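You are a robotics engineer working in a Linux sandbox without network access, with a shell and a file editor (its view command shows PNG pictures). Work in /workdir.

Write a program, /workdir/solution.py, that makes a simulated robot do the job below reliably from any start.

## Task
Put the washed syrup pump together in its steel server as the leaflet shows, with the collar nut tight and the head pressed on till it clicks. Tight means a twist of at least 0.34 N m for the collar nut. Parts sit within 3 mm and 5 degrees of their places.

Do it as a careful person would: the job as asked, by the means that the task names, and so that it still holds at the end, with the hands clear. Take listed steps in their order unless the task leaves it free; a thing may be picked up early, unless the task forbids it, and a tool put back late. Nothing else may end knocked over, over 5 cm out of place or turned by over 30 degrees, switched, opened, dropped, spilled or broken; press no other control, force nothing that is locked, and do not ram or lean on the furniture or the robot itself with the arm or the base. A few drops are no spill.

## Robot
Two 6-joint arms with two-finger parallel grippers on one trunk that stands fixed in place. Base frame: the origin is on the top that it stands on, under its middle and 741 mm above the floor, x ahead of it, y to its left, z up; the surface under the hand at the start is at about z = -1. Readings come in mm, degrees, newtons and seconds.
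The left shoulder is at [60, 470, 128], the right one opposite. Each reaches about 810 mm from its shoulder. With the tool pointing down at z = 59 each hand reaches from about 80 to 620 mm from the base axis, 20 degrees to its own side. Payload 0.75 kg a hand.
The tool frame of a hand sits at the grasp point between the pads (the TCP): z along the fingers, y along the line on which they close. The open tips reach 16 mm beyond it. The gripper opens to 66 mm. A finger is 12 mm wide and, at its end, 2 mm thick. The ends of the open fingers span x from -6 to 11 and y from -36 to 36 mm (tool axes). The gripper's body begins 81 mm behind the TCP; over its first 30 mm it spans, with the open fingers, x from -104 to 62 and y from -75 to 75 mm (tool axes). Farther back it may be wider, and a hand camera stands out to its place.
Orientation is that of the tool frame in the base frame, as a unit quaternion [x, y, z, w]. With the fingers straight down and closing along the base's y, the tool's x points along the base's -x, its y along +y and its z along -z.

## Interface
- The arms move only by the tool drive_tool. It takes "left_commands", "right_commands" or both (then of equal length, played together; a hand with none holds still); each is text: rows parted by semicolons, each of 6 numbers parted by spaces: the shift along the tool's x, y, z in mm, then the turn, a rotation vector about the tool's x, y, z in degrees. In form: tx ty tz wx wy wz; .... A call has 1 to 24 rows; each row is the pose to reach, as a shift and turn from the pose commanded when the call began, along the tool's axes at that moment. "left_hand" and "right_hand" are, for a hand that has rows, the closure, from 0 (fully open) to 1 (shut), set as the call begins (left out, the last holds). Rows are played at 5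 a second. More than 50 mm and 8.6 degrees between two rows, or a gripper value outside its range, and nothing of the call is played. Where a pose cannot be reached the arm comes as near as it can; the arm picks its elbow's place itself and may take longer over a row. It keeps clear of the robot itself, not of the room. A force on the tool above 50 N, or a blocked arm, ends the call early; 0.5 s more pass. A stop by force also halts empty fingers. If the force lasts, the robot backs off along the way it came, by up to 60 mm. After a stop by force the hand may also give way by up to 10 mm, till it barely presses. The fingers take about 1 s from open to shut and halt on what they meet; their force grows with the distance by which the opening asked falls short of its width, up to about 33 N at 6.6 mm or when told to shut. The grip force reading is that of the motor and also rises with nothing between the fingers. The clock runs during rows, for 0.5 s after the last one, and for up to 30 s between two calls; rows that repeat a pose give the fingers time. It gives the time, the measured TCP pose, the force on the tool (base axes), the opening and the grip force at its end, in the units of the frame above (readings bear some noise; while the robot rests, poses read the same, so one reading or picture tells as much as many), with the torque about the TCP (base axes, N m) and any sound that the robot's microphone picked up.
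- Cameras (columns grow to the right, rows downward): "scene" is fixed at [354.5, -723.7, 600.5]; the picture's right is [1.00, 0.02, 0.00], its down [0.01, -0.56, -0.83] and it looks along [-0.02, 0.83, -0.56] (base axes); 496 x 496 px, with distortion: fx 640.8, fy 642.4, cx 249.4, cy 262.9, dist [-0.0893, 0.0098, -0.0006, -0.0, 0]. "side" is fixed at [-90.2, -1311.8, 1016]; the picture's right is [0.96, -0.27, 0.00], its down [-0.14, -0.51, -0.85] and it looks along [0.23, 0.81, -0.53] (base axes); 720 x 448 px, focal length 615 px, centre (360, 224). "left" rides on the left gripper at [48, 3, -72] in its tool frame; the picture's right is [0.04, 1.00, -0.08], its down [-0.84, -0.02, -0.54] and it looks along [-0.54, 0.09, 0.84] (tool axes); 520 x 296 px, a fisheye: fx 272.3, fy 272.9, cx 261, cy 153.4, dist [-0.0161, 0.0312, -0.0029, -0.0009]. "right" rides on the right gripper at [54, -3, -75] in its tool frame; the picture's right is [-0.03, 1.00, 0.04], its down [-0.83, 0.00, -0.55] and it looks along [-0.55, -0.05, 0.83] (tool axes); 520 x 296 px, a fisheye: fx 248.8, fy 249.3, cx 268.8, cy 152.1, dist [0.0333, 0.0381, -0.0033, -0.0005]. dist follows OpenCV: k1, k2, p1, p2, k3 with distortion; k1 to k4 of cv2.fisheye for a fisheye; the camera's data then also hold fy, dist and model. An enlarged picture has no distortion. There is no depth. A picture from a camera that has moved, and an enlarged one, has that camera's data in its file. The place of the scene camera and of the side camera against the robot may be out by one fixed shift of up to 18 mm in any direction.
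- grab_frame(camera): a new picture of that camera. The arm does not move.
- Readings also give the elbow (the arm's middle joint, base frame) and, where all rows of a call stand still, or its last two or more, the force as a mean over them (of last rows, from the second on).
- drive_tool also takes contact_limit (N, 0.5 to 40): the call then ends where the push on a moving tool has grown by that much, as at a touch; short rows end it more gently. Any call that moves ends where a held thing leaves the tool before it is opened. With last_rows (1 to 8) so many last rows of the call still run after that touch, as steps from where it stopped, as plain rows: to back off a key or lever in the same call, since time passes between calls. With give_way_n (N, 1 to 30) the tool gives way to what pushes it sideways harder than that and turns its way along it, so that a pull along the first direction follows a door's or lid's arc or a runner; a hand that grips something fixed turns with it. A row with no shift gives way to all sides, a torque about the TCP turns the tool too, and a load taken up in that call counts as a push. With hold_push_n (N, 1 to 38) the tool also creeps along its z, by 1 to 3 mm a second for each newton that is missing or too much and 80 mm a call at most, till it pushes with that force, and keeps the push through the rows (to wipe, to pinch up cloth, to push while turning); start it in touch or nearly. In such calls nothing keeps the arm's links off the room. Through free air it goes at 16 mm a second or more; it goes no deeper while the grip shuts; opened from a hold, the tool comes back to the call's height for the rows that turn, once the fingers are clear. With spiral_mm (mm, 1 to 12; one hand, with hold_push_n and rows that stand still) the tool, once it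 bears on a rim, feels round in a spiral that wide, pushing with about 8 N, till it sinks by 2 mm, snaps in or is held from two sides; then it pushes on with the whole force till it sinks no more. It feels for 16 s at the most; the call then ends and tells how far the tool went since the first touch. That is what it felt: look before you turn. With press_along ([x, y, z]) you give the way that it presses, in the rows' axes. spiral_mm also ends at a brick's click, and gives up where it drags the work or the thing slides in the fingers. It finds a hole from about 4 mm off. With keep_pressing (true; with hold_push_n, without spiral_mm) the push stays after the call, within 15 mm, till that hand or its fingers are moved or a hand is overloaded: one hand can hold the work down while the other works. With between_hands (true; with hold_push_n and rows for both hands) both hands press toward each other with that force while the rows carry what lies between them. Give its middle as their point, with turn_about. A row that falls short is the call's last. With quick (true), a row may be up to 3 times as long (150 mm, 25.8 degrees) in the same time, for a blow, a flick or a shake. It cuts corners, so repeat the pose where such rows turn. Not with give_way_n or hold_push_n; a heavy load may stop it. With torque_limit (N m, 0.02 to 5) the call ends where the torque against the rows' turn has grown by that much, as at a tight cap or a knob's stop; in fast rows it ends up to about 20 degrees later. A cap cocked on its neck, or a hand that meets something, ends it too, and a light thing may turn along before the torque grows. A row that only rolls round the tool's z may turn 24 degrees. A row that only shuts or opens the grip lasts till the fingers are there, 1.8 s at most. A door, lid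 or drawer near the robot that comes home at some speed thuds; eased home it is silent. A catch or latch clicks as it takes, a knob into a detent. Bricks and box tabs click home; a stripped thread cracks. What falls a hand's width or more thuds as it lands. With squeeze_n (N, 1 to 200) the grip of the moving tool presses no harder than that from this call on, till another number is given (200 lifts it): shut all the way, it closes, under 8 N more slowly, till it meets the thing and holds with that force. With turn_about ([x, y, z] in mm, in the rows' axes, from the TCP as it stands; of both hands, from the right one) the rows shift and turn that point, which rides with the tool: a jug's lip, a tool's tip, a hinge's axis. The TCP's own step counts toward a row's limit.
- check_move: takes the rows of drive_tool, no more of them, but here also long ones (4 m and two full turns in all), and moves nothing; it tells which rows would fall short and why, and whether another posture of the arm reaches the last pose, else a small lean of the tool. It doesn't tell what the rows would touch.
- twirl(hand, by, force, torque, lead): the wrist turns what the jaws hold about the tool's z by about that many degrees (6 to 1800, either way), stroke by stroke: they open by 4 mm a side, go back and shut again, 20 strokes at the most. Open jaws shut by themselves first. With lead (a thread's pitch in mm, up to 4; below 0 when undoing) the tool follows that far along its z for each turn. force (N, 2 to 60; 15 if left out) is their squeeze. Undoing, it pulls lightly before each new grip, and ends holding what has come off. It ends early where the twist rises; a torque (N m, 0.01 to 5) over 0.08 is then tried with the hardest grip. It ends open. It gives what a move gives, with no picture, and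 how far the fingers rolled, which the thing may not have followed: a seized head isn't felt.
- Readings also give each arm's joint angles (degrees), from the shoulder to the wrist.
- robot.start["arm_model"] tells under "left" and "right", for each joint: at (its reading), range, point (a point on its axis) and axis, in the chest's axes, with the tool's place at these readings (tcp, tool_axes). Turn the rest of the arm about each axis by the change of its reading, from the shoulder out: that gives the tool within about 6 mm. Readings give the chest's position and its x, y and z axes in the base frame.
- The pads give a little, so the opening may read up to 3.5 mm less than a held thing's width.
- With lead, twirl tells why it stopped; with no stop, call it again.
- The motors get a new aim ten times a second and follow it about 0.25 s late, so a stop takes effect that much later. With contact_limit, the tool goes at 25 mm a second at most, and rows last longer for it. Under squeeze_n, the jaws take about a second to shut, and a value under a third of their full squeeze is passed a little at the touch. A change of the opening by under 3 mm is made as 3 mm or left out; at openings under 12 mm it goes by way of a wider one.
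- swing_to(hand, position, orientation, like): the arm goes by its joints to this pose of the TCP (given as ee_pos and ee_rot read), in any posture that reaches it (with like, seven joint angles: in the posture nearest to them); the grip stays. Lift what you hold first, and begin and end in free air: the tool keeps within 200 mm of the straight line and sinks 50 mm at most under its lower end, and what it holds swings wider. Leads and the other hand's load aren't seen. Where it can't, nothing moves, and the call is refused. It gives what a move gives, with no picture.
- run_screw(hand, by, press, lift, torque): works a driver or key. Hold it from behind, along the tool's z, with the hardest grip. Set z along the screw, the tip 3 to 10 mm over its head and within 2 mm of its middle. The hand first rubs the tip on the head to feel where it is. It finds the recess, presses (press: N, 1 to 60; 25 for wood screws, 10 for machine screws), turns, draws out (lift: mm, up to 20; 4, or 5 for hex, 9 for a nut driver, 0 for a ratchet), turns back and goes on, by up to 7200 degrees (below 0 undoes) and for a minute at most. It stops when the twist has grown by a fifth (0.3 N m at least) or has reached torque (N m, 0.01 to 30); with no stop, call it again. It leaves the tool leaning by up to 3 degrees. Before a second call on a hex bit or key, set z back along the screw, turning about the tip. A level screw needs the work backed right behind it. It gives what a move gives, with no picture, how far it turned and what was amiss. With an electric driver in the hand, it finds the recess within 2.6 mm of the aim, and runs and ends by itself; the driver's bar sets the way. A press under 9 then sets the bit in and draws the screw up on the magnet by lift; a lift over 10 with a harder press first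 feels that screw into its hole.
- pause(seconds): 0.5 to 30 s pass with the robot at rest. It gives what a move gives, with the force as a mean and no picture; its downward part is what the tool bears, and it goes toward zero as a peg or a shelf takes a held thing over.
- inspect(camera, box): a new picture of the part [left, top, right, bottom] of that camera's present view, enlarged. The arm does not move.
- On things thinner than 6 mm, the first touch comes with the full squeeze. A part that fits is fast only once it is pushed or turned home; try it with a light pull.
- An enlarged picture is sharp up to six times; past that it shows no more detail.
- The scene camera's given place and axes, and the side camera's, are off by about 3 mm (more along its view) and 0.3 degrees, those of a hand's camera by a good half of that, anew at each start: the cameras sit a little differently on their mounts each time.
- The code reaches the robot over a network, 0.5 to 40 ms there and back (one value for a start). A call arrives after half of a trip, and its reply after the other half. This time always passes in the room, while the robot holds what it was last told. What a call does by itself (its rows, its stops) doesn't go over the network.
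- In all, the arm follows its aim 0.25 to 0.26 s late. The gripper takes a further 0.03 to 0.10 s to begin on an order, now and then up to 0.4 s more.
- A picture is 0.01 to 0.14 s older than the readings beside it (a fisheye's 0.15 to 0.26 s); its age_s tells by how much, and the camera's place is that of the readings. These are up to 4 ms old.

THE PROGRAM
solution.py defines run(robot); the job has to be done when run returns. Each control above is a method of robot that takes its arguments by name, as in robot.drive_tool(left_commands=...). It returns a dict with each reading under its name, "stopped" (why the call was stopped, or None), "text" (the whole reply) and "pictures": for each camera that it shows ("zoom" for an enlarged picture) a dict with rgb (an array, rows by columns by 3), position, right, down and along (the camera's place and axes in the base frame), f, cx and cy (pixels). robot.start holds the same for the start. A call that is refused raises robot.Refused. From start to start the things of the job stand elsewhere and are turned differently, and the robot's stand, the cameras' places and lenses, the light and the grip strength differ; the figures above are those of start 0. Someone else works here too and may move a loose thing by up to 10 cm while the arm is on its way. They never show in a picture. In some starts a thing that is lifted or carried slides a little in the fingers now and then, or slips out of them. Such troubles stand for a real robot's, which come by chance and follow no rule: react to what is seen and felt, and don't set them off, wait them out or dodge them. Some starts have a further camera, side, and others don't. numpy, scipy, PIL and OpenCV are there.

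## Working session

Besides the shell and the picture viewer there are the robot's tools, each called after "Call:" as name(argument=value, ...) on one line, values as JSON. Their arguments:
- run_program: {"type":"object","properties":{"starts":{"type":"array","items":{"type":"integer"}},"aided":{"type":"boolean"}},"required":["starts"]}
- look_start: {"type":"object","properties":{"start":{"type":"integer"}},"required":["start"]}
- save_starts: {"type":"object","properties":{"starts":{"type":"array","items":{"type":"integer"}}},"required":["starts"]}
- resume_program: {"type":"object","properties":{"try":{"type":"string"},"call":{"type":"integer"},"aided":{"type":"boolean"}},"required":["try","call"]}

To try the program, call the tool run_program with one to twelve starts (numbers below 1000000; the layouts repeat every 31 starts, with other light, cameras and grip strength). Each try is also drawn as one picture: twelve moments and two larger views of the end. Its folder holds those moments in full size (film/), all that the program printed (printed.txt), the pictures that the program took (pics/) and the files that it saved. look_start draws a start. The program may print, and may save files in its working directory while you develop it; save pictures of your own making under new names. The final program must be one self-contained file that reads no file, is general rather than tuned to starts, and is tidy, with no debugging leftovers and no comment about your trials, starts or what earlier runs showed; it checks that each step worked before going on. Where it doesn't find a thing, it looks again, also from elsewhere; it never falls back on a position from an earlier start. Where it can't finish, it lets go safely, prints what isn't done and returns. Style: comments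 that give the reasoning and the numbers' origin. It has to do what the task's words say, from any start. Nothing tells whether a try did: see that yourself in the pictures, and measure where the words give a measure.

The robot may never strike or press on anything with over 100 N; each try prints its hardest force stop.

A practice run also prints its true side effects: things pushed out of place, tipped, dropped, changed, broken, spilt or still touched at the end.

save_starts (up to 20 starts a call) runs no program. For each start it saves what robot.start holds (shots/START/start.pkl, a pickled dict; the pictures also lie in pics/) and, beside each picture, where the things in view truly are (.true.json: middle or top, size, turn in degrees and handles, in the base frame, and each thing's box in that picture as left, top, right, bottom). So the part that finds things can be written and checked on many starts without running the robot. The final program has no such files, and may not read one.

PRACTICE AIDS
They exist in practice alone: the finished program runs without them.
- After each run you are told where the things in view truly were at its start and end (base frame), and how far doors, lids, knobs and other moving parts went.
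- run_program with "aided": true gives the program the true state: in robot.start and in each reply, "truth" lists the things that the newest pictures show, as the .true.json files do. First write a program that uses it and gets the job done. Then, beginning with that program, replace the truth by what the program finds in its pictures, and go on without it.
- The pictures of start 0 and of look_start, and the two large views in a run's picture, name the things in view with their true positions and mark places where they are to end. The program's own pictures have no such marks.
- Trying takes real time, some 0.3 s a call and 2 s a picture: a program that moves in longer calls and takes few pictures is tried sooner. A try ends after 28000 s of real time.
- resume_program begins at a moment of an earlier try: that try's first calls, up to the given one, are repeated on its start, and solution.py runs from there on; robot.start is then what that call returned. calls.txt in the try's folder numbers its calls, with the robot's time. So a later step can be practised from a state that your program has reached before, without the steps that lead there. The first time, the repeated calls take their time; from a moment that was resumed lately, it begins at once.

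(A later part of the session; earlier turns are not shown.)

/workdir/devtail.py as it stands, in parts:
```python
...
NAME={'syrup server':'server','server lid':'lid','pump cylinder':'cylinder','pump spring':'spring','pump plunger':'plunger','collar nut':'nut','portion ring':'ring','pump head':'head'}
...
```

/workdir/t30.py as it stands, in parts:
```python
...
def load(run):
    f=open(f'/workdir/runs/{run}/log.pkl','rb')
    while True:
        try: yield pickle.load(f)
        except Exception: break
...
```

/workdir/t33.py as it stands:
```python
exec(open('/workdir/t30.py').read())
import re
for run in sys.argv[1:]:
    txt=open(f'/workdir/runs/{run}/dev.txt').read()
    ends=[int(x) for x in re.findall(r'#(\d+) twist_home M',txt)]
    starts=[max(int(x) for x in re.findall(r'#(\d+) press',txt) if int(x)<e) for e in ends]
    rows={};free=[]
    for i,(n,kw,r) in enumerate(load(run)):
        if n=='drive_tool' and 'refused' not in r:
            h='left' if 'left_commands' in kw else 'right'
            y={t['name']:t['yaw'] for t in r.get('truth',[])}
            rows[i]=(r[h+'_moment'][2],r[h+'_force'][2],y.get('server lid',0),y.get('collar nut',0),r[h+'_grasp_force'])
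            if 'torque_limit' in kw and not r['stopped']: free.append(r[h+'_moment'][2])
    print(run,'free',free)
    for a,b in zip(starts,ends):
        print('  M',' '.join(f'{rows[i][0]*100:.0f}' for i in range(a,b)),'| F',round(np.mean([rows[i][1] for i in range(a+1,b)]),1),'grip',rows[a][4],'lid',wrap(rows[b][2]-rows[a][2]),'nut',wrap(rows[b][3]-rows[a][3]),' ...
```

Call:
run_program(starts=[65,67,94,95,99,101,102,104,105], aided=true)

```text
start 65: the program ran to its end; ended at 980 s after 730 calls; force stops 0; side effects: none; picture: runs/041_start65/film.png
truly, at the start (base frame, mm): syrup server middle [407.0, -51.0, 44.0], turned -80.0 degrees; server lid middle [373.0, 96.0, 10.0], turned -76.0 degrees; pump cylinder middle [353.0, -237.0, 45.0], turned -154.0 degrees; valve ball middle [539.0, -107.0, 1.0], turned 84.0 degrees; pump spring middle [445.0, 238.0, 16.0], turned 17.0 degrees; pump plunger middle [235.0, -153.0, 46.0], turned 123.0 degrees; portion ring middle [422.0, -210.0, 1.0], turned -88.0 degrees; valve ball middle [290.0, -244.0, 1.0], turned 97.0 degrees; collar nut middle [175.0, -18.0, 6.0], turned 17.0 degrees; pump head middle [115.0, -205.0, 9.0], turned -51.0 degrees; ball rest middle [290.0, -85.0, -2.0], turned 110.0 degrees; letter tile middle [322.0, 276.0, 2.0], turned -111.0 degrees; scrap tray middle [302.0, -449.0, 6.0], turned -112.0 degrees; letter tile middle [210.0, 273.0, 2.0], turned -109.0 degrees; letter tile middle [424.0, 310.0, 2.0], turned 53.0 degrees; letter tile middle [373.0, 364.0, 2.0], turned -109.0 degrees
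truly, at the end (base frame, mm): syrup server middle [408.0, -48.0, 44.0], turned 165.0 degrees; server lid middle [409.0, -48.0, 101.0], turned 165.0 degrees; pump cylinder middle [410.0, -48.0, 74.0], turned 97.0 degrees; valve ball middle [409.0, -48.0, 174.0], turned 38.0 degrees; pump spring middle [411.0, -47.0, 57.0], turned -118.0 degrees; pump plunger middle [409.0, -48.0, 131.0], turned -3.0 degrees; portion ring middle [409.0, -48.0, 136.0], turned -72.0 degrees; valve ball middle [410.0, -48.0, 35.0], turned -26.0 degrees; collar nut middle [409.0, -48.0, 117.0], turned -24.0 degrees; pump head middle [403.0, -72.0, 183.0], turned -14.0 degrees; scrap tray middle [302.0, -449.0, 6.0], turned -112.0 degrees; letter board middle [383.0, 673.0, 3.0], turned -103.0 degrees; letter tile middle [295.0, 424.0, 2.0], turned -77.0 degrees; letter tile middle [410.0, 421.0, 2.0], turned -66.0 degrees; letter tile middle [209.0, 368.0, 2.0], turned -20.0 degrees; letter tile middle [373.0, 364.0, 2.0], turned -109.0 degrees
DONE calls 725 cpu 100 z 88.4 off [1.01 1.51] tilt 1.0 yaw 0.7

start 67: the program ran to its end; ended at 906 s after 674 calls; force stops 0; side effects: none; picture: runs/041_start67/film.png
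truly, at the start (base frame, mm): syrup server middle [243.0, -392.0, 40.0], turned 89.0 degrees; server lid middle [140.0, -49.0, 7.0], turned -3.0 degrees; pump cylinder middle [368.0, -25.0, 41.0], turned 155.0 degrees; valve ball middle [497.0, -202.0, -2.0], turned 160.0 degrees; pump spring middle [291.0, 33.0, 13.0], turned -4.0 degrees; pump plunger middle [406.0, -379.0, 42.0], turned -110.0 degrees; portion ring middle [136.0, -210.0, -1.0], turned -179.0 degrees; valve ball middle [446.0, -248.0, -2.0], turned 70.0 degrees; collar nut middle [389.0, -305.0, 3.0], turned 34.0 degrees; pump head middle [386.0, -482.0, 6.0], turned -145.0 degrees; letter board middle [366.0, 471.0, 1.0], turned -156.0 degrees; letter tile middle [300.0, 271.0, -1.0], turned -88.0 degrees; letter tile middle [438.0, 303.0, -1.0], turned -43.0 degrees; leaflet middle [505.0, -746.0, 116.0], turned -107.0 degrees; letter tile middle [351.0, 201.0, -1.0], turned -140.0 degrees; ball rest middle [271.0, -194.0, -4.0], turned -149.0 degrees
truly, at the end (base frame, mm): syrup server middle [267.0, -373.0, 40.0], turned 38.0 degrees; server lid middle [267.0, -373.0, 95.0], turned -142.0 degrees; pump cylinder middle [267.0, -373.0, 69.0], turned 73.0 degrees; pump spring middle [266.0, -375.0, 53.0], turned -101.0 degrees; pump plunger middle [267.0, -373.0, 124.0], turned -153.0 degrees; portion ring middle [267.0, -373.0, 129.0], turned 131.0 degrees; collar nut middle [267.0, -373.0, 111.0], turned -158.0 degrees; pump head middle [248.0, -388.0, 175.0], turned -52.0 degrees; letter board middle [366.0, 471.0, 1.0], turned -156.0 degrees; scrap tray middle [143.0, -629.0, 3.0], turned -85.0 degrees; leaflet middle [505.0, -746.0, 116.0], turned -107.0 degrees; letter tile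 middle [300.0, 271.0, -1.0], turned -88.0 degrees; letter tile middle [438.0, 303.0, -1.0], turned -43.0 degrees
DONE calls 669 cpu 100 z 88.0 off [ 0.07 -0.44] tilt 1.3 yaw 0.5

start 94: the program ran to its end; ended at 1158 s after 839 calls; force stops 0; side effects: none; picture: runs/041_start94/film.png
truly, at the start (base frame, mm): syrup server middle [380.0, 27.0, 40.0], turned -94.0 degrees; server lid middle [262.0, 212.0, 7.0], turned 71.0 degrees; pump cylinder middle [151.0, 67.0, 41.0], turned 124.0 degrees; valve ball middle [467.0, 64.0, -2.0], turned 101.0 degrees; pump spring middle [485.0, 14.0, 13.0], turned -146.0 degrees; pump plunger middle [356.0, -70.0, 42.0], turned -155.0 degrees; portion ring middle [394.0, -159.0, -1.0], turned -157.0 degrees; valve ball middle [532.0, -165.0, -2.0], turned -71.0 degrees; collar nut middle [434.0, 180.0, 3.0], turned 147.0 degrees; pump head middle [265.0, -170.0, 6.0], turned 53.0 degrees; ball rest middle [261.0, -4.0, -4.0], turned -88.0 degrees; letter tile middle [247.0, 334.0, -1.0], turned -39.0 degrees; letter tile middle [333.0, 357.0, -1.0], turned -85.0 degrees; leaflet middle [638.0, 121.0, 136.0], turned -82.0 degrees; letter tile middle [231.0, 399.0, -1.0], turned 18.0 degrees; scrap tray middle [239.0, -375.0, 4.0], turned -122.0 degrees
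truly, at the end (base frame, mm): syrup server middle [356.0, 74.0, 40.0], turned -94.0 degrees; server lid middle [355.0, 74.0, 95.0], turned 86.0 degrees; pump cylinder middle [355.0, 74.0, 70.0], turned 145.0 degrees; valve ball middle [355.0, 75.0, 166.0], turned -145.0 degrees; pump spring middle [356.0, 73.0, 53.0], turned -157.0 degrees; pump plunger middle [355.0, 75.0, 125.0], turned -151.0 degrees; portion ring middle [356.0, 75.0, 129.0], turned -166.0 degrees; valve ball middle [355.0, 74.0, 32.0], turned -11.0 degrees; collar nut middle [355.0, 74.0, 111.0], turned -42.0 degrees; pump head middle [379.0, 74.0, 175.0], turned 88.0 degrees; letter tile middle [250.0, 502.0, -1.0], turned -105.0 degrees; letter tile middle [330.0, 505.0, -1.0], turned -84.0 degrees; letter tile middle [305.0, 442.0, -1.0], turned -87.0 degrees; letter tile middle [407.0, 531.0, -1.0], turned -59.0 degrees; letter tile middle [373.0, 432.0, -1.0], turned 39.0 degrees; letter tile middle [231.0, 399.0, -1.0], turned 18.0 degrees
#150 None TROUBLE the lid is not where it was
DONE calls 834 cpu 200 z 88.5 off [0.14 0.72] tilt 0.3 yaw 0.4

start 95: the program ran to its end; ended at 928 s after 670 calls; force stops 0; side effects: none; picture: runs/041_start95/film.png
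truly, at the start (base frame, mm): syrup server middle [459.0, -240.0, 42.0], turned 91.0 degrees; server lid middle [345.0, -117.0, 10.0], turned 26.0 degrees; pump cylinder middle [221.0, -71.0, 43.0], turned -74.0 degrees; valve ball middle [210.0, -313.0, 1.0], turned 83.0 degrees; pump spring middle [425.0, 123.0, 16.0], turned -12.0 degrees; pump plunger middle [196.0, -175.0, 44.0], turned 166.0 degrees; portion ring middle [358.0, -388.0, 2.0], turned 130.0 degrees; valve ball middle [161.0, -253.0, 1.0], turned -53.0 degrees; collar nut middle [470.0, -59.0, 6.0], turned -171.0 degrees; pump head middle [259.0, -288.0, 9.0], turned -30.0 degrees; letter board middle [366.0, 566.0, 4.0], turned -32.0 degrees; letter tile middle [388.0, 369.0, 3.0], turned -121.0 degrees; letter tile middle [319.0, 325.0, 3.0], turned -53.0 degrees; letter tile middle [479.0, 304.0, 3.0], turned -124.0 degrees; scrap tray middle [235.0, -549.0, 7.0], turned -103.0 degrees; ball rest middle [245.0, -185.0, -1.0], turned 93.0 degrees
truly, at the end (base frame, mm): syrup server middle [459.0, -240.0, 42.0], turned 89.0 degrees; server lid middle [458.0, -240.0, 95.0], turned 89.0 degrees; pump cylinder middle [458.0, -240.0, 70.0], turned -114.0 degrees; valve ball middle [458.0, -240.0, 163.0], turned 107.0 degrees; pump spring middle [458.0, -239.0, 54.0], turned -61.0 degrees; pump plunger middle [458.0, -240.0, 123.0], turned 130.0 degrees; portion ring middle [457.0, -240.0, 128.0], turned 173.0 degrees; valve ball middle [458.0, -240.0, 34.0], turned -51.0 degrees; collar nut middle [458.0, -240.0, 111.0], turned -53.0 degrees; pump head middle [435.0, -240.0, 172.0], turned -91.0 degrees; scrap tray middle [235.0, -549.0, 7.0], turned -103.0 degrees; letter board middle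 [366.0, 566.0, 4.0], turned -32.0 degrees; leaflet middle [565.0, -633.0, 131.0], turned -73.0 degrees; letter tile middle [388.0, 369.0, 3.0], turned -121.0 degrees; letter tile middle [319.0, 325.0, 3.0], turned -53.0 degrees; letter tile middle [179.0, 304.0, 3.0], turned -117.0 degrees
DONE calls 665 cpu 95 z 88.6 off [-0.44 -0.4 ] tilt 1.0 yaw 0.2

start 99: the program ran to its end; ended at 283 s after 203 calls; force stops 0; side effects: none; picture: runs/041_start99/film.png
truly, at the start (base frame, mm): syrup server middle [416.0, -204.0, 43.0], turned -78.0 degrees; server lid middle [285.0, 200.0, 9.0], turned -1.0 degrees; pump cylinder middle [439.0, -37.0, 44.0], turned -106.0 degrees; valve ball middle [284.0, -303.0, 1.0], turned -89.0 degrees; pump spring middle [456.0, 229.0, 16.0], turned 146.0 degrees; pump plunger middle [226.0, 48.0, 45.0], turned 72.0 degrees; portion ring middle [224.0, -265.0, 1.0], turned -176.0 degrees; valve ball middle [501.0, -94.0, 1.0], turned 75.0 degrees; collar nut middle [391.0, -353.0, 5.0], turned -83.0 degrees; pump head middle [324.0, 63.0, 9.0], turned -164.0 degrees; letter tile middle [419.0, 458.0, 2.0], turned -54.0 degrees; letter tile middle [324.0, 466.0, 2.0], turned -77.0 degrees; letter tile middle [357.0, 396.0, 2.0], turned 28.0 degrees; scrap tray middle [298.0, -401.0, 5.0], turned -62.0 degrees; letter tile middle [442.0, 356.0, 2.0], turned -82.0 degrees; leaflet middle [554.0, -539.0, 128.0], turned -90.0 degrees
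truly, at the end (base frame, mm): syrup server middle [416.0, -204.0, 43.0], turned -78.0 degrees; server lid middle [417.0, -203.0, 98.0], turned -78.0 degrees; pump cylinder middle [517.0, -33.0, 14.0], turned 74.0 degrees; valve ball middle [284.0, -303.0, 1.0], turned -89.0 degrees; pump spring middle [456.0, 229.0, 16.0], turned 146.0 degrees; pump plunger middle [226.0, 48.0, 45.0], turned 72.0 degrees; portion ring middle [224.0, -265.0, 1.0], turned -176.0 degrees; collar nut middle [391.0, -353.0, 5.0], turned -83.0 degrees; pump head middle [324.0, 63.0, 9.0], turned -164.0 degrees; letter tile middle [324.0, 466.0, 2.0], turned -77.0 degrees; letter tile middle [210.0, 465.0, 2.0], turned -129.0 degrees; letter tile middle [253.0, 419.0, 2.0], turned -35.0 degrees; letter board middle [352.0, 703.0, 2.0], turned -89.0 degrees; letter tile middle [419.0, 458.0, 2.0], turned -54.0 degrees; scrap tray middle [298.0, -401.0, 5.0], turned -62.0 degrees; letter tile middle [357.0, 396.0, 2.0], turned 28.0 degrees
#100 None TROUBLE the lid is not where it was
#170 cylinder TROUBLE stopped in row 5 (right hand): the held thing left the tool; the commanded pose is now the
Not done: cylinder, inlet ball, spring, plunger, nut, ring, outlet ball, head (no hand can bring the cylinder to the server).

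start 101: the program ran to its end; ended at 1395 s after 1039 calls; force stops 0; side effects: none; picture: runs/041_start101/film.png
truly, at the start (base frame, mm): syrup server middle [377.0, -50.0, 42.0], turned -91.0 degrees; server lid middle [237.0, 138.0, 10.0], turned -176.0 degrees; pump cylinder middle [438.0, -226.0, 43.0], turned -163.0 degrees; valve ball middle [189.0, -69.0, 1.0], turned -82.0 degrees; pump spring middle [395.0, 242.0, 16.0], turned 56.0 degrees; pump plunger middle [430.0, 154.0, 44.0], turned -102.0 degrees; portion ring middle [464.0, -28.0, 2.0], turned 40.0 degrees; valve ball middle [92.0, -66.0, 1.0], turned 68.0 degrees; collar nut middle [365.0, -234.0, 6.0], turned -129.0 degrees; pump head middle [107.0, 6.0, 9.0], turned -99.0 degrees; ball rest middle [258.0, -62.0, -1.0], turned -62.0 degrees; letter tile middle [269.0, 293.0, 2.0], turned -93.0 degrees; letter tile middle [290.0, 355.0, 2.0], turned -80.0 degrees; scrap tray middle [216.0, -372.0, 7.0], turned -117.0 degrees; letter tile middle [412.0, 372.0, 2.0], turned 0.0 degrees; letter tile middle [214.0, 369.0, 2.0], turned 33.0 degrees
truly, at the end (base frame, mm): syrup server middle [369.0, -126.0, 42.0], turned -90.0 degrees; server lid middle [368.0, -125.0, 96.0], turned -180.0 degrees; pump cylinder middle [369.0, -125.0, 71.0], turned -90.0 degrees; pump spring middle [369.0, -126.0, 55.0], turned 117.0 degrees; pump plunger middle [368.0, -125.0, 124.0], turned -166.0 degrees; portion ring middle [368.0, -125.0, 129.0], turned 87.0 degrees; valve ball middle [368.0, -125.0, 165.0], turned 31.0 degrees; collar nut middle [368.0, -125.0, 112.0], turned -42.0 degrees; pump head middle [345.0, -124.0, 174.0], turned -91.0 degrees; leaflet middle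 [496.0, -517.0, 119.0], turned -55.0 degrees; letter tile middle [210.0, 552.0, 2.0], turned -35.0 degrees; letter tile middle [342.0, 496.0, 2.0], turned -44.0 degrees; letter tile middle [316.0, 423.0, 2.0], turned -91.0 degrees; letter tile middle [433.0, 491.0, 2.0], turned -60.0 degrees; scrap tray middle [216.0, -372.0, 7.0], turned -117.0 degrees; letter board middle [403.0, 752.0, 3.0], turned -89.0 degrees
#59 None TROUBLE the server is not where it was
#143 cylinder TROUBLE stopped in row 6 (right hand): the held thing left the tool; the commanded pose is now the
The spring shows neither in its seat nor on the table; it is taken to be in.
DONE calls 1033 cpu 288 z 87.6 off [-0.1   1.21] tilt 0.6 yaw -1.7

start 102: the program ran to its end; ended at 1150 s after 835 calls; force stops 0; side effects: none; picture: runs/041_start102/film.png
truly, at the start (base frame, mm): syrup server middle [404.0, -166.0, 41.0], turned 116.0 degrees; server lid middle [348.0, 72.0, 8.0], turned 87.0 degrees; pump cylinder middle [388.0, -61.0, 42.0], turned 29.0 degrees; valve ball middle [494.0, 17.0, 0.0], turned 125.0 degrees; pump spring middle [296.0, -32.0, 15.0], turned -83.0 degrees; pump plunger middle [475.0, 164.0, 43.0], turned 90.0 degrees; portion ring middle [155.0, -242.0, 1.0], turned -99.0 degrees; valve ball middle [164.0, 121.0, 0.0], turned 164.0 degrees; collar nut middle [109.0, -46.0, 5.0], turned 113.0 degrees; pump head middle [286.0, -286.0, 8.0], turned -104.0 degrees; ball rest middle [235.0, -33.0, -2.0], turned -76.0 degrees; letter tile middle [348.0, 238.0, 1.0], turned -137.0 degrees; letter tile middle [248.0, 249.0, 1.0], turned -65.0 degrees; leaflet middle [516.0, -579.0, 117.0], turned -108.0 degrees; scrap tray middle [216.0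, -396.0, 4.0], turned -84.0 degrees; letter tile middle [394.0, 329.0, 1.0], turned -27.0 degrees
truly, at the end (base frame, mm): syrup server middle [403.0, -166.0, 41.0], turned 116.0 degrees; server lid middle [404.0, -166.0, 95.0], turned 26.0 degrees; pump cylinder middle [404.0, -166.0, 70.0], turned -31.0 degrees; valve ball middle [404.0, -166.0, 164.0], turned 136.0 degrees; pump spring middle [404.0, -166.0, 54.0], turned -70.0 degrees; pump plunger middle [404.0, -166.0, 124.0], turned 47.0 degrees; portion ring middle [404.0, -166.0, 128.0], turned -124.0 degrees; collar nut middle [404.0, -166.0, 111.0], turned 35.0 degrees; pump head middle [383.0, -176.0, 174.0], turned -64.0 degrees; leaflet middle [516.0, -579.0, 117.0], turned -108.0 degrees; letter board middle [395.0, 645.0, 2.0], turned -94.0 degrees; letter tile middle [213.0, 445.0, 1.0], turned -41.0 degrees; letter tile middle [393.0, 442.0, 1.0], turned -102.0 degrees; scrap tray middle [216.0, -396.0, 4.0], turned -84.0 degrees; letter tile middle [322.0, 395.0, 1.0], turned -77.0 degrees; letter tile middle [218.0, 362.0, 1.0], turned 17.0 degrees
DONE calls 830 cpu 121 z 87.8 off [ 1.22 -0.02] tilt 0.5 yaw 0.0

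start 104: the program ran to its end; ended at 1352 s after 1042 calls; force stops 0; side effects: none; picture: runs/041_start104/film.png
truly, at the start (base frame, mm): syrup server middle [412.0, -96.0, 40.0], turned 109.0 degrees; server lid middle [447.0, 228.0, 7.0], turned -130.0 degrees; pump cylinder middle [241.0, 163.0, 41.0], turned -5.0 degrees; valve ball middle [487.0, -256.0, -2.0], turned 138.0 degrees; pump spring middle [411.0, 17.0, 13.0], turned -85.0 degrees; pump plunger middle [521.0, -51.0, 42.0], turned 18.0 degrees; portion ring middle [499.0, -171.0, -2.0], turned 171.0 degrees; valve ball middle [444.0, -212.0, -2.0], turned -156.0 degrees; collar nut middle [388.0, -217.0, 3.0], turned 180.0 degrees; pump head middle [228.0, -196.0, 6.0], turned 139.0 degrees; ball rest middle [281.0, -44.0, -5.0], turned -82.0 degrees; scrap tray middle [296.0, -395.0, 2.0], turned -57.0 degrees; letter tile middle [289.0, 291.0, -1.0], turned -103.0 degrees; letter tile middle [217.0, 293.0, -1.0], turned -76.0 degrees; letter tile middle [376.0, 340.0, -1.0], turned 23.0 degrees; leaflet middle [670.0, -17.0, 123.0], turned -86.0 degrees
truly, at the end (base frame, mm): syrup server middle [418.0, -90.0, 40.0], turned 80.0 degrees; server lid middle [418.0, -89.0, 96.0], turned 170.0 degrees; pump cylinder middle [418.0, -89.0, 70.0], turned -59.0 degrees; valve ball middle [418.0, -89.0, 32.0], turned 130.0 degrees; pump spring middle [419.0, -90.0, 54.0], turned -104.0 degrees; pump plunger middle [418.0, -89.0, 126.0], turned -22.0 degrees; portion ring middle [418.0, -89.0, 130.0], turned 108.0 degrees; valve ball middle [418.0, -89.0, 168.0], turned -173.0 degrees; collar nut middle [418.0, -89.0, 113.0], turned -127.0 degrees; pump head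 middle [423.0, -66.0, 179.0], turned 170.0 degrees; letter board middle [323.0, 665.0, 0.0], turned -85.0 degrees; letter tile middle [326.0, 440.0, -1.0], turned -32.0 degrees; letter tile middle [198.0, 452.0, -1.0], turned -80.0 degrees; letter tile middle [403.0, 484.0, -1.0], turned -79.0 degrees; scrap tray middle [296.0, -395.0, 2.0], turned -57.0 degrees; letter tile middle [290.0, 375.0, -1.0], turned -97.0 degrees
The spring shows neither in its seat nor on the table; it is taken to be in.
DONE calls 1037 cpu 226 z 89.0 off [0.1  0.27] tilt 0.8 yaw -0.6

start 105: the program ran to its end; ended at 911 s after 667 calls; force stops 0; side effects: none; picture: runs/041_start105/film.png
truly, at the start (base frame, mm): syrup server middle [388.0, -160.0, 49.0], turned -4.0 degrees; server lid middle [421.0, 48.0, 15.0], turned -175.0 degrees; pump cylinder middle [523.0, -96.0, 50.0], turned 153.0 degrees; valve ball middle [447.0, -50.0, 6.0], turned 109.0 degrees; pump spring middle [293.0, 60.0, 21.0], turned -145.0 degrees; pump plunger middle [461.0, -470.0, 51.0], turned -23.0 degrees; portion ring middle [426.0, -334.0, 7.0], turned -178.0 degrees; valve ball middle [239.0, 80.0, 6.0], turned 177.0 degrees; collar nut middle [355.0, -282.0, 11.0], turned -109.0 degrees; pump head middle [253.0, -262.0, 15.0], turned -135.0 degrees; letter tile middle [357.0, 185.0, 7.0], turned -55.0 degrees; ball rest middle [278.0, -163.0, 4.0], turned -85.0 degrees; letter tile middle [205.0, 194.0, 7.0], turned -114.0 degrees; letter tile middle [302.0, 241.0, 7.0], turned -54.0 degrees; scrap tray middle [335.0, -530.0, 11.0], turned -95.0 degrees; letter tile middle [194.0, 267.0, 7.0], turned 53.0 degrees
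truly, at the end (base frame, mm): syrup server middle [388.0, -160.0, 49.0], turned -4.0 degrees; server lid middle [388.0, -160.0, 105.0], turned 176.0 degrees; pump cylinder middle [388.0, -160.0, 79.0], turned 153.0 degrees; valve ball middle [388.0, -160.0, 177.0], turned -133.0 degrees; pump spring middle [387.0, -159.0, 62.0], turned -175.0 degrees; pump plunger middle [388.0, -160.0, 135.0], turned 20.0 degrees; portion ring middle [388.0, -160.0, 139.0], turned -152.0 degrees; valve ball middle [388.0, -160.0, 40.0], turned 72.0 degrees; collar nut middle [388.0, -160.0, 121.0], turned 129.0 degrees; pump head middle [364.0, -159.0, 186.0], turned -93.0 degrees; scrap tray middle [335.0, -530.0, 11.0], turned -95.0 degrees; letter board middle [341.0, 589.0, 8.0], turned -101.0 degrees; letter tile middle [326.0, 381.0, 7.0], turned -103.0 degrees; letter tile middle [175.0, 381.0, 7.0], turned -107.0 degrees; letter tile middle [482.0, 387.0, 7.0], turned -33.0 degrees; leaflet middle [643.0, -629.0, 139.0], turned -84.0 degrees
DONE calls 662 cpu 100 z 87.6 off [-0.02 -0.26] tilt 0.2 yaw 0.2
```

```bash
cd /workdir && cat t30.py; cat > t41.py <<'E'
exec(open('/workdir/t30.py').read())
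run,a,b,k=sys.argv[1],int(sys.argv[2]),int(sys.argv[3]),sys.argv[4]
for i,(n,kw,r) in enumerate(load(run)):
    if a<=i<=b and 'refused' not in r:
        y={NAME.get(t['name']):t for t in r.get('truth',[])}
        g=f"{y[k]['yaw']:.0f}@{np.round(y[k]['centre'],0).astype(int).tolist()}t{y[k]['tilt']:.0f}" if k in y else '-'
        if n=='drive_tool':
            h='left' if 'left_commands' in kw else 'right'
            print(i,r['t'],len(kw[h+'_commands'].split(';')),r[h+'_ee_pos'],'o',r[h+'_opening'],g,(r['stopped'] or '')[:16],r.get('heard') or '')
        else: print(i,n,g)
E
python3 t41.py 041_start99 166 176 cylinder; python3 t41.py 041_start101 139 149 cylinder; sed -n '/TROUBLE cylinder/,/CK inlet/p' runs/041_start101/dev.txt | grep -v "False" | cut -c1-150 | head -60; tail -8 runs/041_start99/dev.txt | cut -c1-150
```

```text
import sys,os,glob
os.makedirs('/tmp/mock',exist_ok=True);os.chdir('/tmp/mock')
exec(''.join(open(f).read() for f in sorted(glob.glob('/workdir/src/p*.py')))+open('/workdir/devtail.py').read())
class Z: n=0
ROBOT[0]=Z
def load(run):
    f=open(f'/workdir/runs/{run}/log.pkl','rb')
    while True:
        try: yield pickle.load(f)
        except Exception: break
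def dec(p): return p if p['rgb'].ndim==3 else dict(p,rgb=cv2.imdecode(p['rgb'],cv2.IMREAD_COLOR))
def survey_views(run):
    job=restore(None,run+'/ck_lid.pkl');n=int([l for l in open(f'/workdir/runs/{run}/dev.txt') if l.startswith('CK lid')][0].split()[-1]);V=[]
    for i,(name,kw,r) in zip(range(n+1),load(run)):
        if 'left_ee_pos' in r: last=r
        if name=='grab_frame':
            c=kw['camera'];V.append(View(job.scene,Picture(c,dec(r['pictures'][c]),joints_for(c,read_pose(last,c)) if c in HANDS else None),job.eyes.table_tones[c]))
    return job,V
166 242.9 4 [440.2, -37.0, 97.3] o 61.3 -106@[439, -37, 44]t0  
167 245.2 5 [440.1, -37.4, 96.8] o 41.9 -106@[438, -37, 44]t0  
168 246.9 6 [439.0, -37.9, 122.1] o 41.9 -106@[436, -38, 69]t1  
169 inspect -106@[436, -38, 69]t1
170 250.1 5 [440.8, -37.8, 217.5] o 0.0 71@[529, 3, 13]t88 stopped in row 5 
171 251.1 2 [440.8, -37.8, 217.5] o 0.0 73@[519, -29, 14]t88  
172 252.4 4 [440.8, -37.8, 217.5] o 0.0 74@[517, -33, 14]t88  
173 253.9 5 [440.8, -37.8, 217.5] o 0.0 74@[517, -33, 14]t88  
174 255.6 6 [421.3, -60.9, 272.1] o 0.0 74@[517, -33, 14]t88  
175 grab_frame 74@[517, -33, 14]t88
176 inspect 74@[517, -33, 14]t88
139 232.7 4 [440.4, -224.9, 96.9] o 62.0 -163@[438, -226, 43]t0  
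140 234.1 4 [440.4, -224.9, 96.9] o 62.0 -163@[438, -226, 43]t0  
141 235.4 4 [439.5, -225.6, 97.5] o 62.0 -163@[438, -226, 43]t0  
142 237.7 5 [439.6, -225.5, 97.5] o 39.4 -163@[438, -226, 43]t0  
143 239.8 6 [441.2, -227.1, 127.0] o 5.3 -161@[440, -226, 43]t0 stopped in row 6 
144 240.7 2 [441.2, -227.1, 127.0] o 0.0 -161@[440, -226, 43]t0  
145 242.0 4 [441.2, -227.1, 127.0] o 0.0 -161@[440, -226, 43]t0  
146 243.6 5 [441.2, -227.1, 127.0] o 0.0 -161@[440, -226, 43]t0  
147 245.3 6 [442.7, -226.5, 174.2] o 0.0 -161@[440, -226, 43]t0  
148 grab_frame -161@[440, -226, 43]t0
149 grab_frame -161@[440, -226, 43]t0
TROUBLE cylinder stopped in row 6 (right hand): the held thing left the tool; the commanded pose is now the measured one
  #150 confirm scene server 1  score 0.65 err 2 share 0.92 n 96 sur 1.6 True
#150 find server True 
  #152 confirm right cylinder 1  score 0.63 err 0 share 0.90 n 193 sur 1.0 True
#152 find cylinder True 
#152 direct cylinder ['right', -27.0, 15] 
  #158 r cyl:90/208/3.1
  #160 r cyl:89/209/2.1
  #162 r cyl:90/211/1.2
  #172 r cyl:87/204/0.5
#172 take cylinder right open 39.4 lean/twist [15.4 27.4] mid [2.37 0.06 8.75] 
#172 fetch cylinder  
  #176 r cyl:87/204/0.2 lid:84/185/1.1 plu:83/60/1.4 ser:98/40/1.3
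  #177 r cyl:82/187/1.0 lid:62/175/0.5 plu:81/115/1.4 ser:95/41/1.2
  #178 r cyl:90/204/0.5 lid:81/188/0.4 plu:83/115/0.4 ser:99/68/1.4
#178 check_mouth cylinder off [-17.15  45.33  19.4 ] tilt 0.2 lean 15.3 mid [2.4  0.05 8.72] 
  #182 r cyl:91/204/0.3 lid:90/120/0.9 ser:100/43/1.3
#182 check_mouth cylinder off [ 0.24 -1.26  4.6 ] tilt 0.2 lean 15.4 mid [2.4  0.05 8.71] 
  #191 r cyl:93/204/0.2 lid:91/121/1.3 ser:96/45/1.3
#191 check_mouth cylinder off [-0.55 -0.29  2.59] tilt 0.4 lean 15.4 mid [2.38 0.05 8.71] 
  #196 r cyl:91/204/0.1 lid:94/120/0.8 ser:100/44/0.9
#196 check_mouth cylinder off [-0.12  0.09  3.34] tilt 0.3 lean 15.4 mid [2.39 0.05 8.7 ] 
  #199 r cyl:87/191/0.4 lid:88/122/2.8 ser:98/45/4.9
#199 check_mouth cylinder off [ 0.85 -0.53 -4.82] tilt 0.6 lean 14.9 mid [2.3  0.07 8.86] 
#199 enter cylinder  
#225 press firm True miss [ 0.31  0.9   1.59  0.34 -0.28 -0.37] F [-1.9, 0.4, 11.7] 
#229 seat cylinder  
  #230 r cyl:72/139/0.7 plu:82/98/0.5 ser:98/56/0.3 lid:82/49/1.1
  #231 r cyl:76/146/2.0 lid:42/62/2.0!
#231 measure cylinder True z -62.9 off [0.25 0.67] tilt 0.2 yaw -15.9 
#231 check_seat cylinder z -62.2 off [0. 0.] tilt 0.0 yaw 0.0 seated True TRUE [([369.0, -126.0, 71.0], -87.0, 0, [23.0, 119.0])] 
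CK inletball call 231
  #195 confirm scene cylinder 1  score 0.65 err 427 share 0.24 n 217 sur 0.8 False
  #196 confirm scene cylinder 1  score 0.63 err 557 share 0.25 n 219 sur 0.6 False
  #197 confirm scene cylinder 1  score 0.62 err 375 share 0.22 n 219 sur 0.6 False
  #198 confirm scene cylinder 1 lying score 0.74 err 11 share 0.81 n 162 sur 1.3 True
#198 find cylinder True 
#198 make_room cylinder  
#198 direct cylinder None 
#198 relay cylinder None 
```

View /workdir/runs/041_start99/film.png

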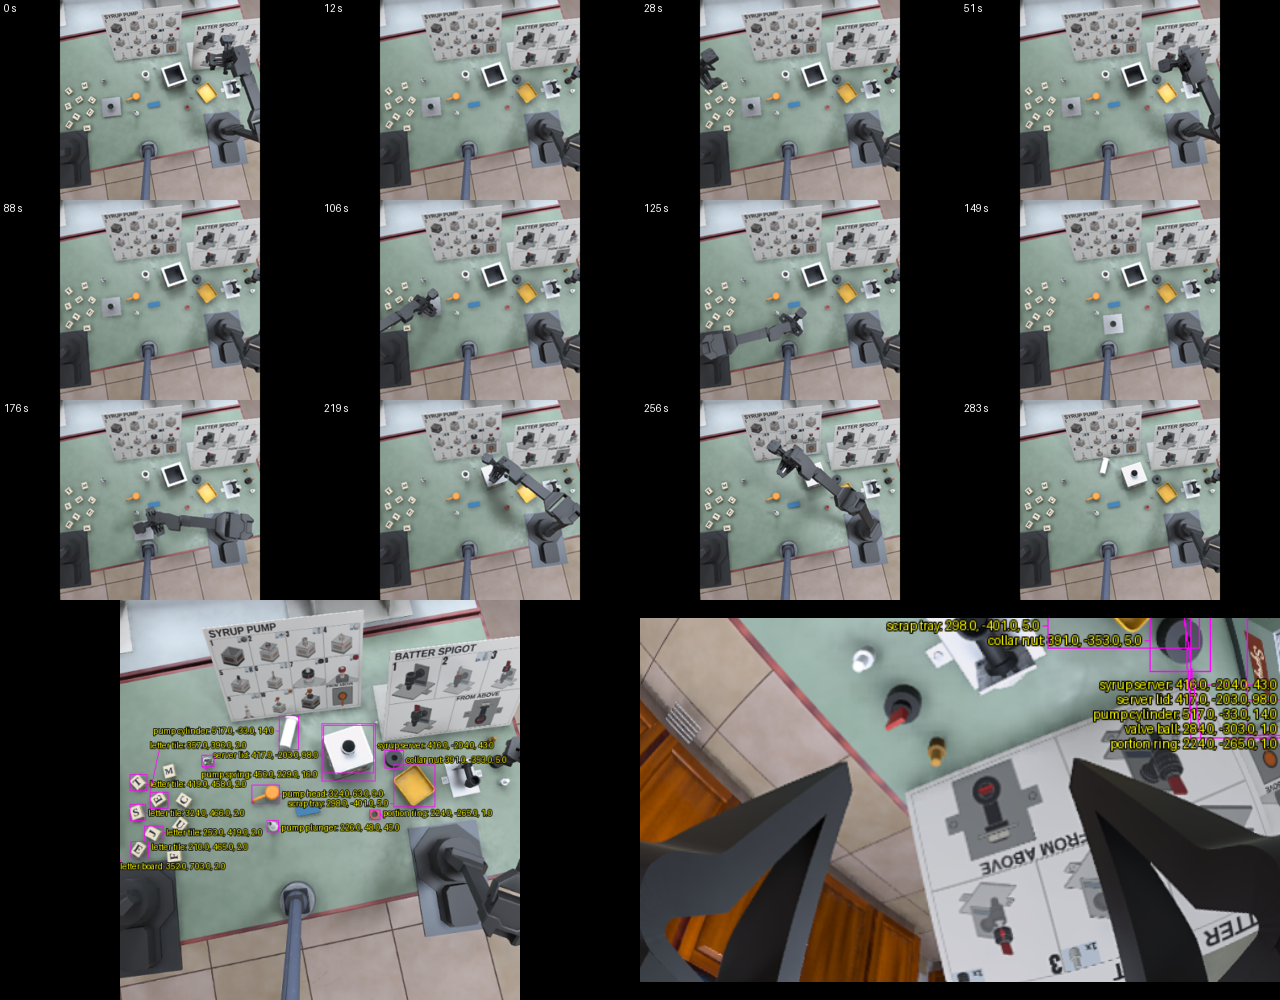

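```bash
cd /workdir && for r in runs/037_* runs/041_*; do echo -n "$r "; grep -B1 "measure spring" $r/dev.txt | cut -c1-70 | tr '\n' ' '; echo; done; python3 t33.py 041_start65 041_start67 041_start104 | grep -v free | cut -c1-150; cat mont.py
```

```text
runs/037_start45   #284 l cyl:93/128/0.7 spr:65/224/1.6 #284 measure spring True z 11.3 off [-0.09  0.84] tilt 1.3 yaw -4.0  
runs/037_start62   #441 r cyl:87/128/0.8 spr:69/224/1.7 #441 measure spring True z 11.9 off [-0.08 -1.27] tilt 1.8 yaw 23.3  
runs/037_start63   #407 r cyl:86/128/0.8 spr:78/218/2.1 #407 measure spring True z 11.2 off [-0.15 -1.72] tilt 1.8 yaw 4.9  
runs/037_start65   #306 l cyl:89/128/0.7 spr:75/210/2.2 #306 measure spring True z 11.2 off [-0.07 -1.82] tilt 1.9 yaw -38.3  
runs/037_start66   #275 l cyl:91/128/0.3 spr:68/224/1.2 #275 measure spring True z 12.1 off [ 0.74 -0.61] tilt 0.5 yaw -39.2  
runs/037_start67   #259 r cyl:95/128/1.2 spr:74/224/0.9 #259 measure spring True z 12.5 off [-0.55 -0.04] tilt 0.4 yaw 44.6  
runs/037_start78   #276 l cyl:91/122/0.9 spr:76/220/1.8 #276 measure spring True z 11.7 off [-1.24 -0.87] tilt 1.6 yaw -11.6  
runs/037_start81   #379 l cyl:95/128/1.1 spr:74/220/1.7 #379 measure spring True z 11.5 off [0.28 1.33] tilt 1.1 yaw 0.6  
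runs/041_start101   #319 l cyl:91/160/0.7 lid:70/67/4.8 spr:0/0/0.0! #319 measure spring False z 12.0 off [ 0.31 -0.1 ] tilt 0.0 yaw 29.2  
runs/041_start102   #346 r cyl:91/128/0.8 spr:76/224/1.7 #346 measure spring True z 12.1 off [-0.17  0.62] tilt 1.8 yaw 10.2  
runs/041_start104   #280 l cyl:90/132/0.6 spr:0/0/0.0! #280 measure spring False z 12.0 off [ 0.23 -0.01] tilt 0.0 yaw -14.1  
runs/041_start105   #247 r cyl:94/128/0.6 spr:66/224/1.5 #247 measure spring True z 12.2 off [1.09 0.95] tilt 1.2 yaw -7.6  
runs/041_start65   #312 l cyl:88/128/0.5 spr:71/220/1.8 #312 measure spring True z 12.0 off [-1.    1.06] tilt 1.5 yaw 9.7  
runs/041_start67   #234 r cyl:96/128/1.2 spr:75/208/2.4 #234 measure spring True z 11.6 off [ 0.15 -2.21] tilt 1.9 yaw -5.1  
runs/041_start94   #397 r cyl:90/128/0.9 spr:80/224/1.4 #397 measure spring True z 13.0 off [-0.83 -1.19] tilt 0.8 yaw -33.4  
runs/041_start95   #259 r cyl:85/117/0.3 spr:68/224/0.7 #259 measure spring True z 11.8 off [0.59 0.51] tilt 0.2 yaw 13.8  
runs/041_start99 
  M 0 20 35 31 35 47 47 42 39 47 53 44 51 55 41 49 62 61 | F 19.7 grip 33.2 lid -18.0 nut -20.0 rel 170.0
  M 13 27 33 32 38 39 44 33 29 27 20 | F 15.7 grip 31.9 lid -5.0 nut -6.0 rel -14.0
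  M 11 43 23 38 32 39 27 24 16 8 | F 15.2 grip 31.7 lid -4.0 nut -4.0 rel -15.0
  M 24 41 41 41 43 43 44 47 54 | F 16.5 grip 30.9 lid -9.0 nut -9.0 rel -15.0
  M -5 4 8 6 6 6 4 3 | F 13.9 grip 32.8 lid 0.0 nut -10.0 rel -96.0
  M 13 33 29 34 35 40 50 45 47 42 52 38 42 42 47 42 42 47 25 52 51 46 65 | F 20.6 grip 32.9 lid -16.0 nut -19.0 rel 63.0
import sys
from PIL import Image, ImageDraw
def mont(files,cols,out='/workdir/m.png',size=None,label=False):
    ims=[Image.open(f).convert('RGB') if isinstance(f,str) else Image.fromarray(f) for f in files]
    if size: ims=[m.resize((size,int(m.height*size/m.width)),Image.LANCZOS) for m in ims]
    w=max(m.width for m in ims);h=max(m.height for m in ims)
    W=Image.new('RGB',(w*cols,h*((len(ims)+cols-1)//cols)))
    d=ImageDraw.Draw(W)
    for i,m in enumerate(ims):
        W.paste(m,((i%cols)*w,(i//cols)*h))
        if label: d.text(((i%cols)*w+3,(i//cols)*h+3),label[i] if isinstance(label,list) else files[i][-40:],fill=(255,255,0))
    W.save(out)
if __name__=='__main__':
    mont(sys.argv[3:],int(sys.argv[1]),size=int(sys.argv[2]) or None,label=True)
```

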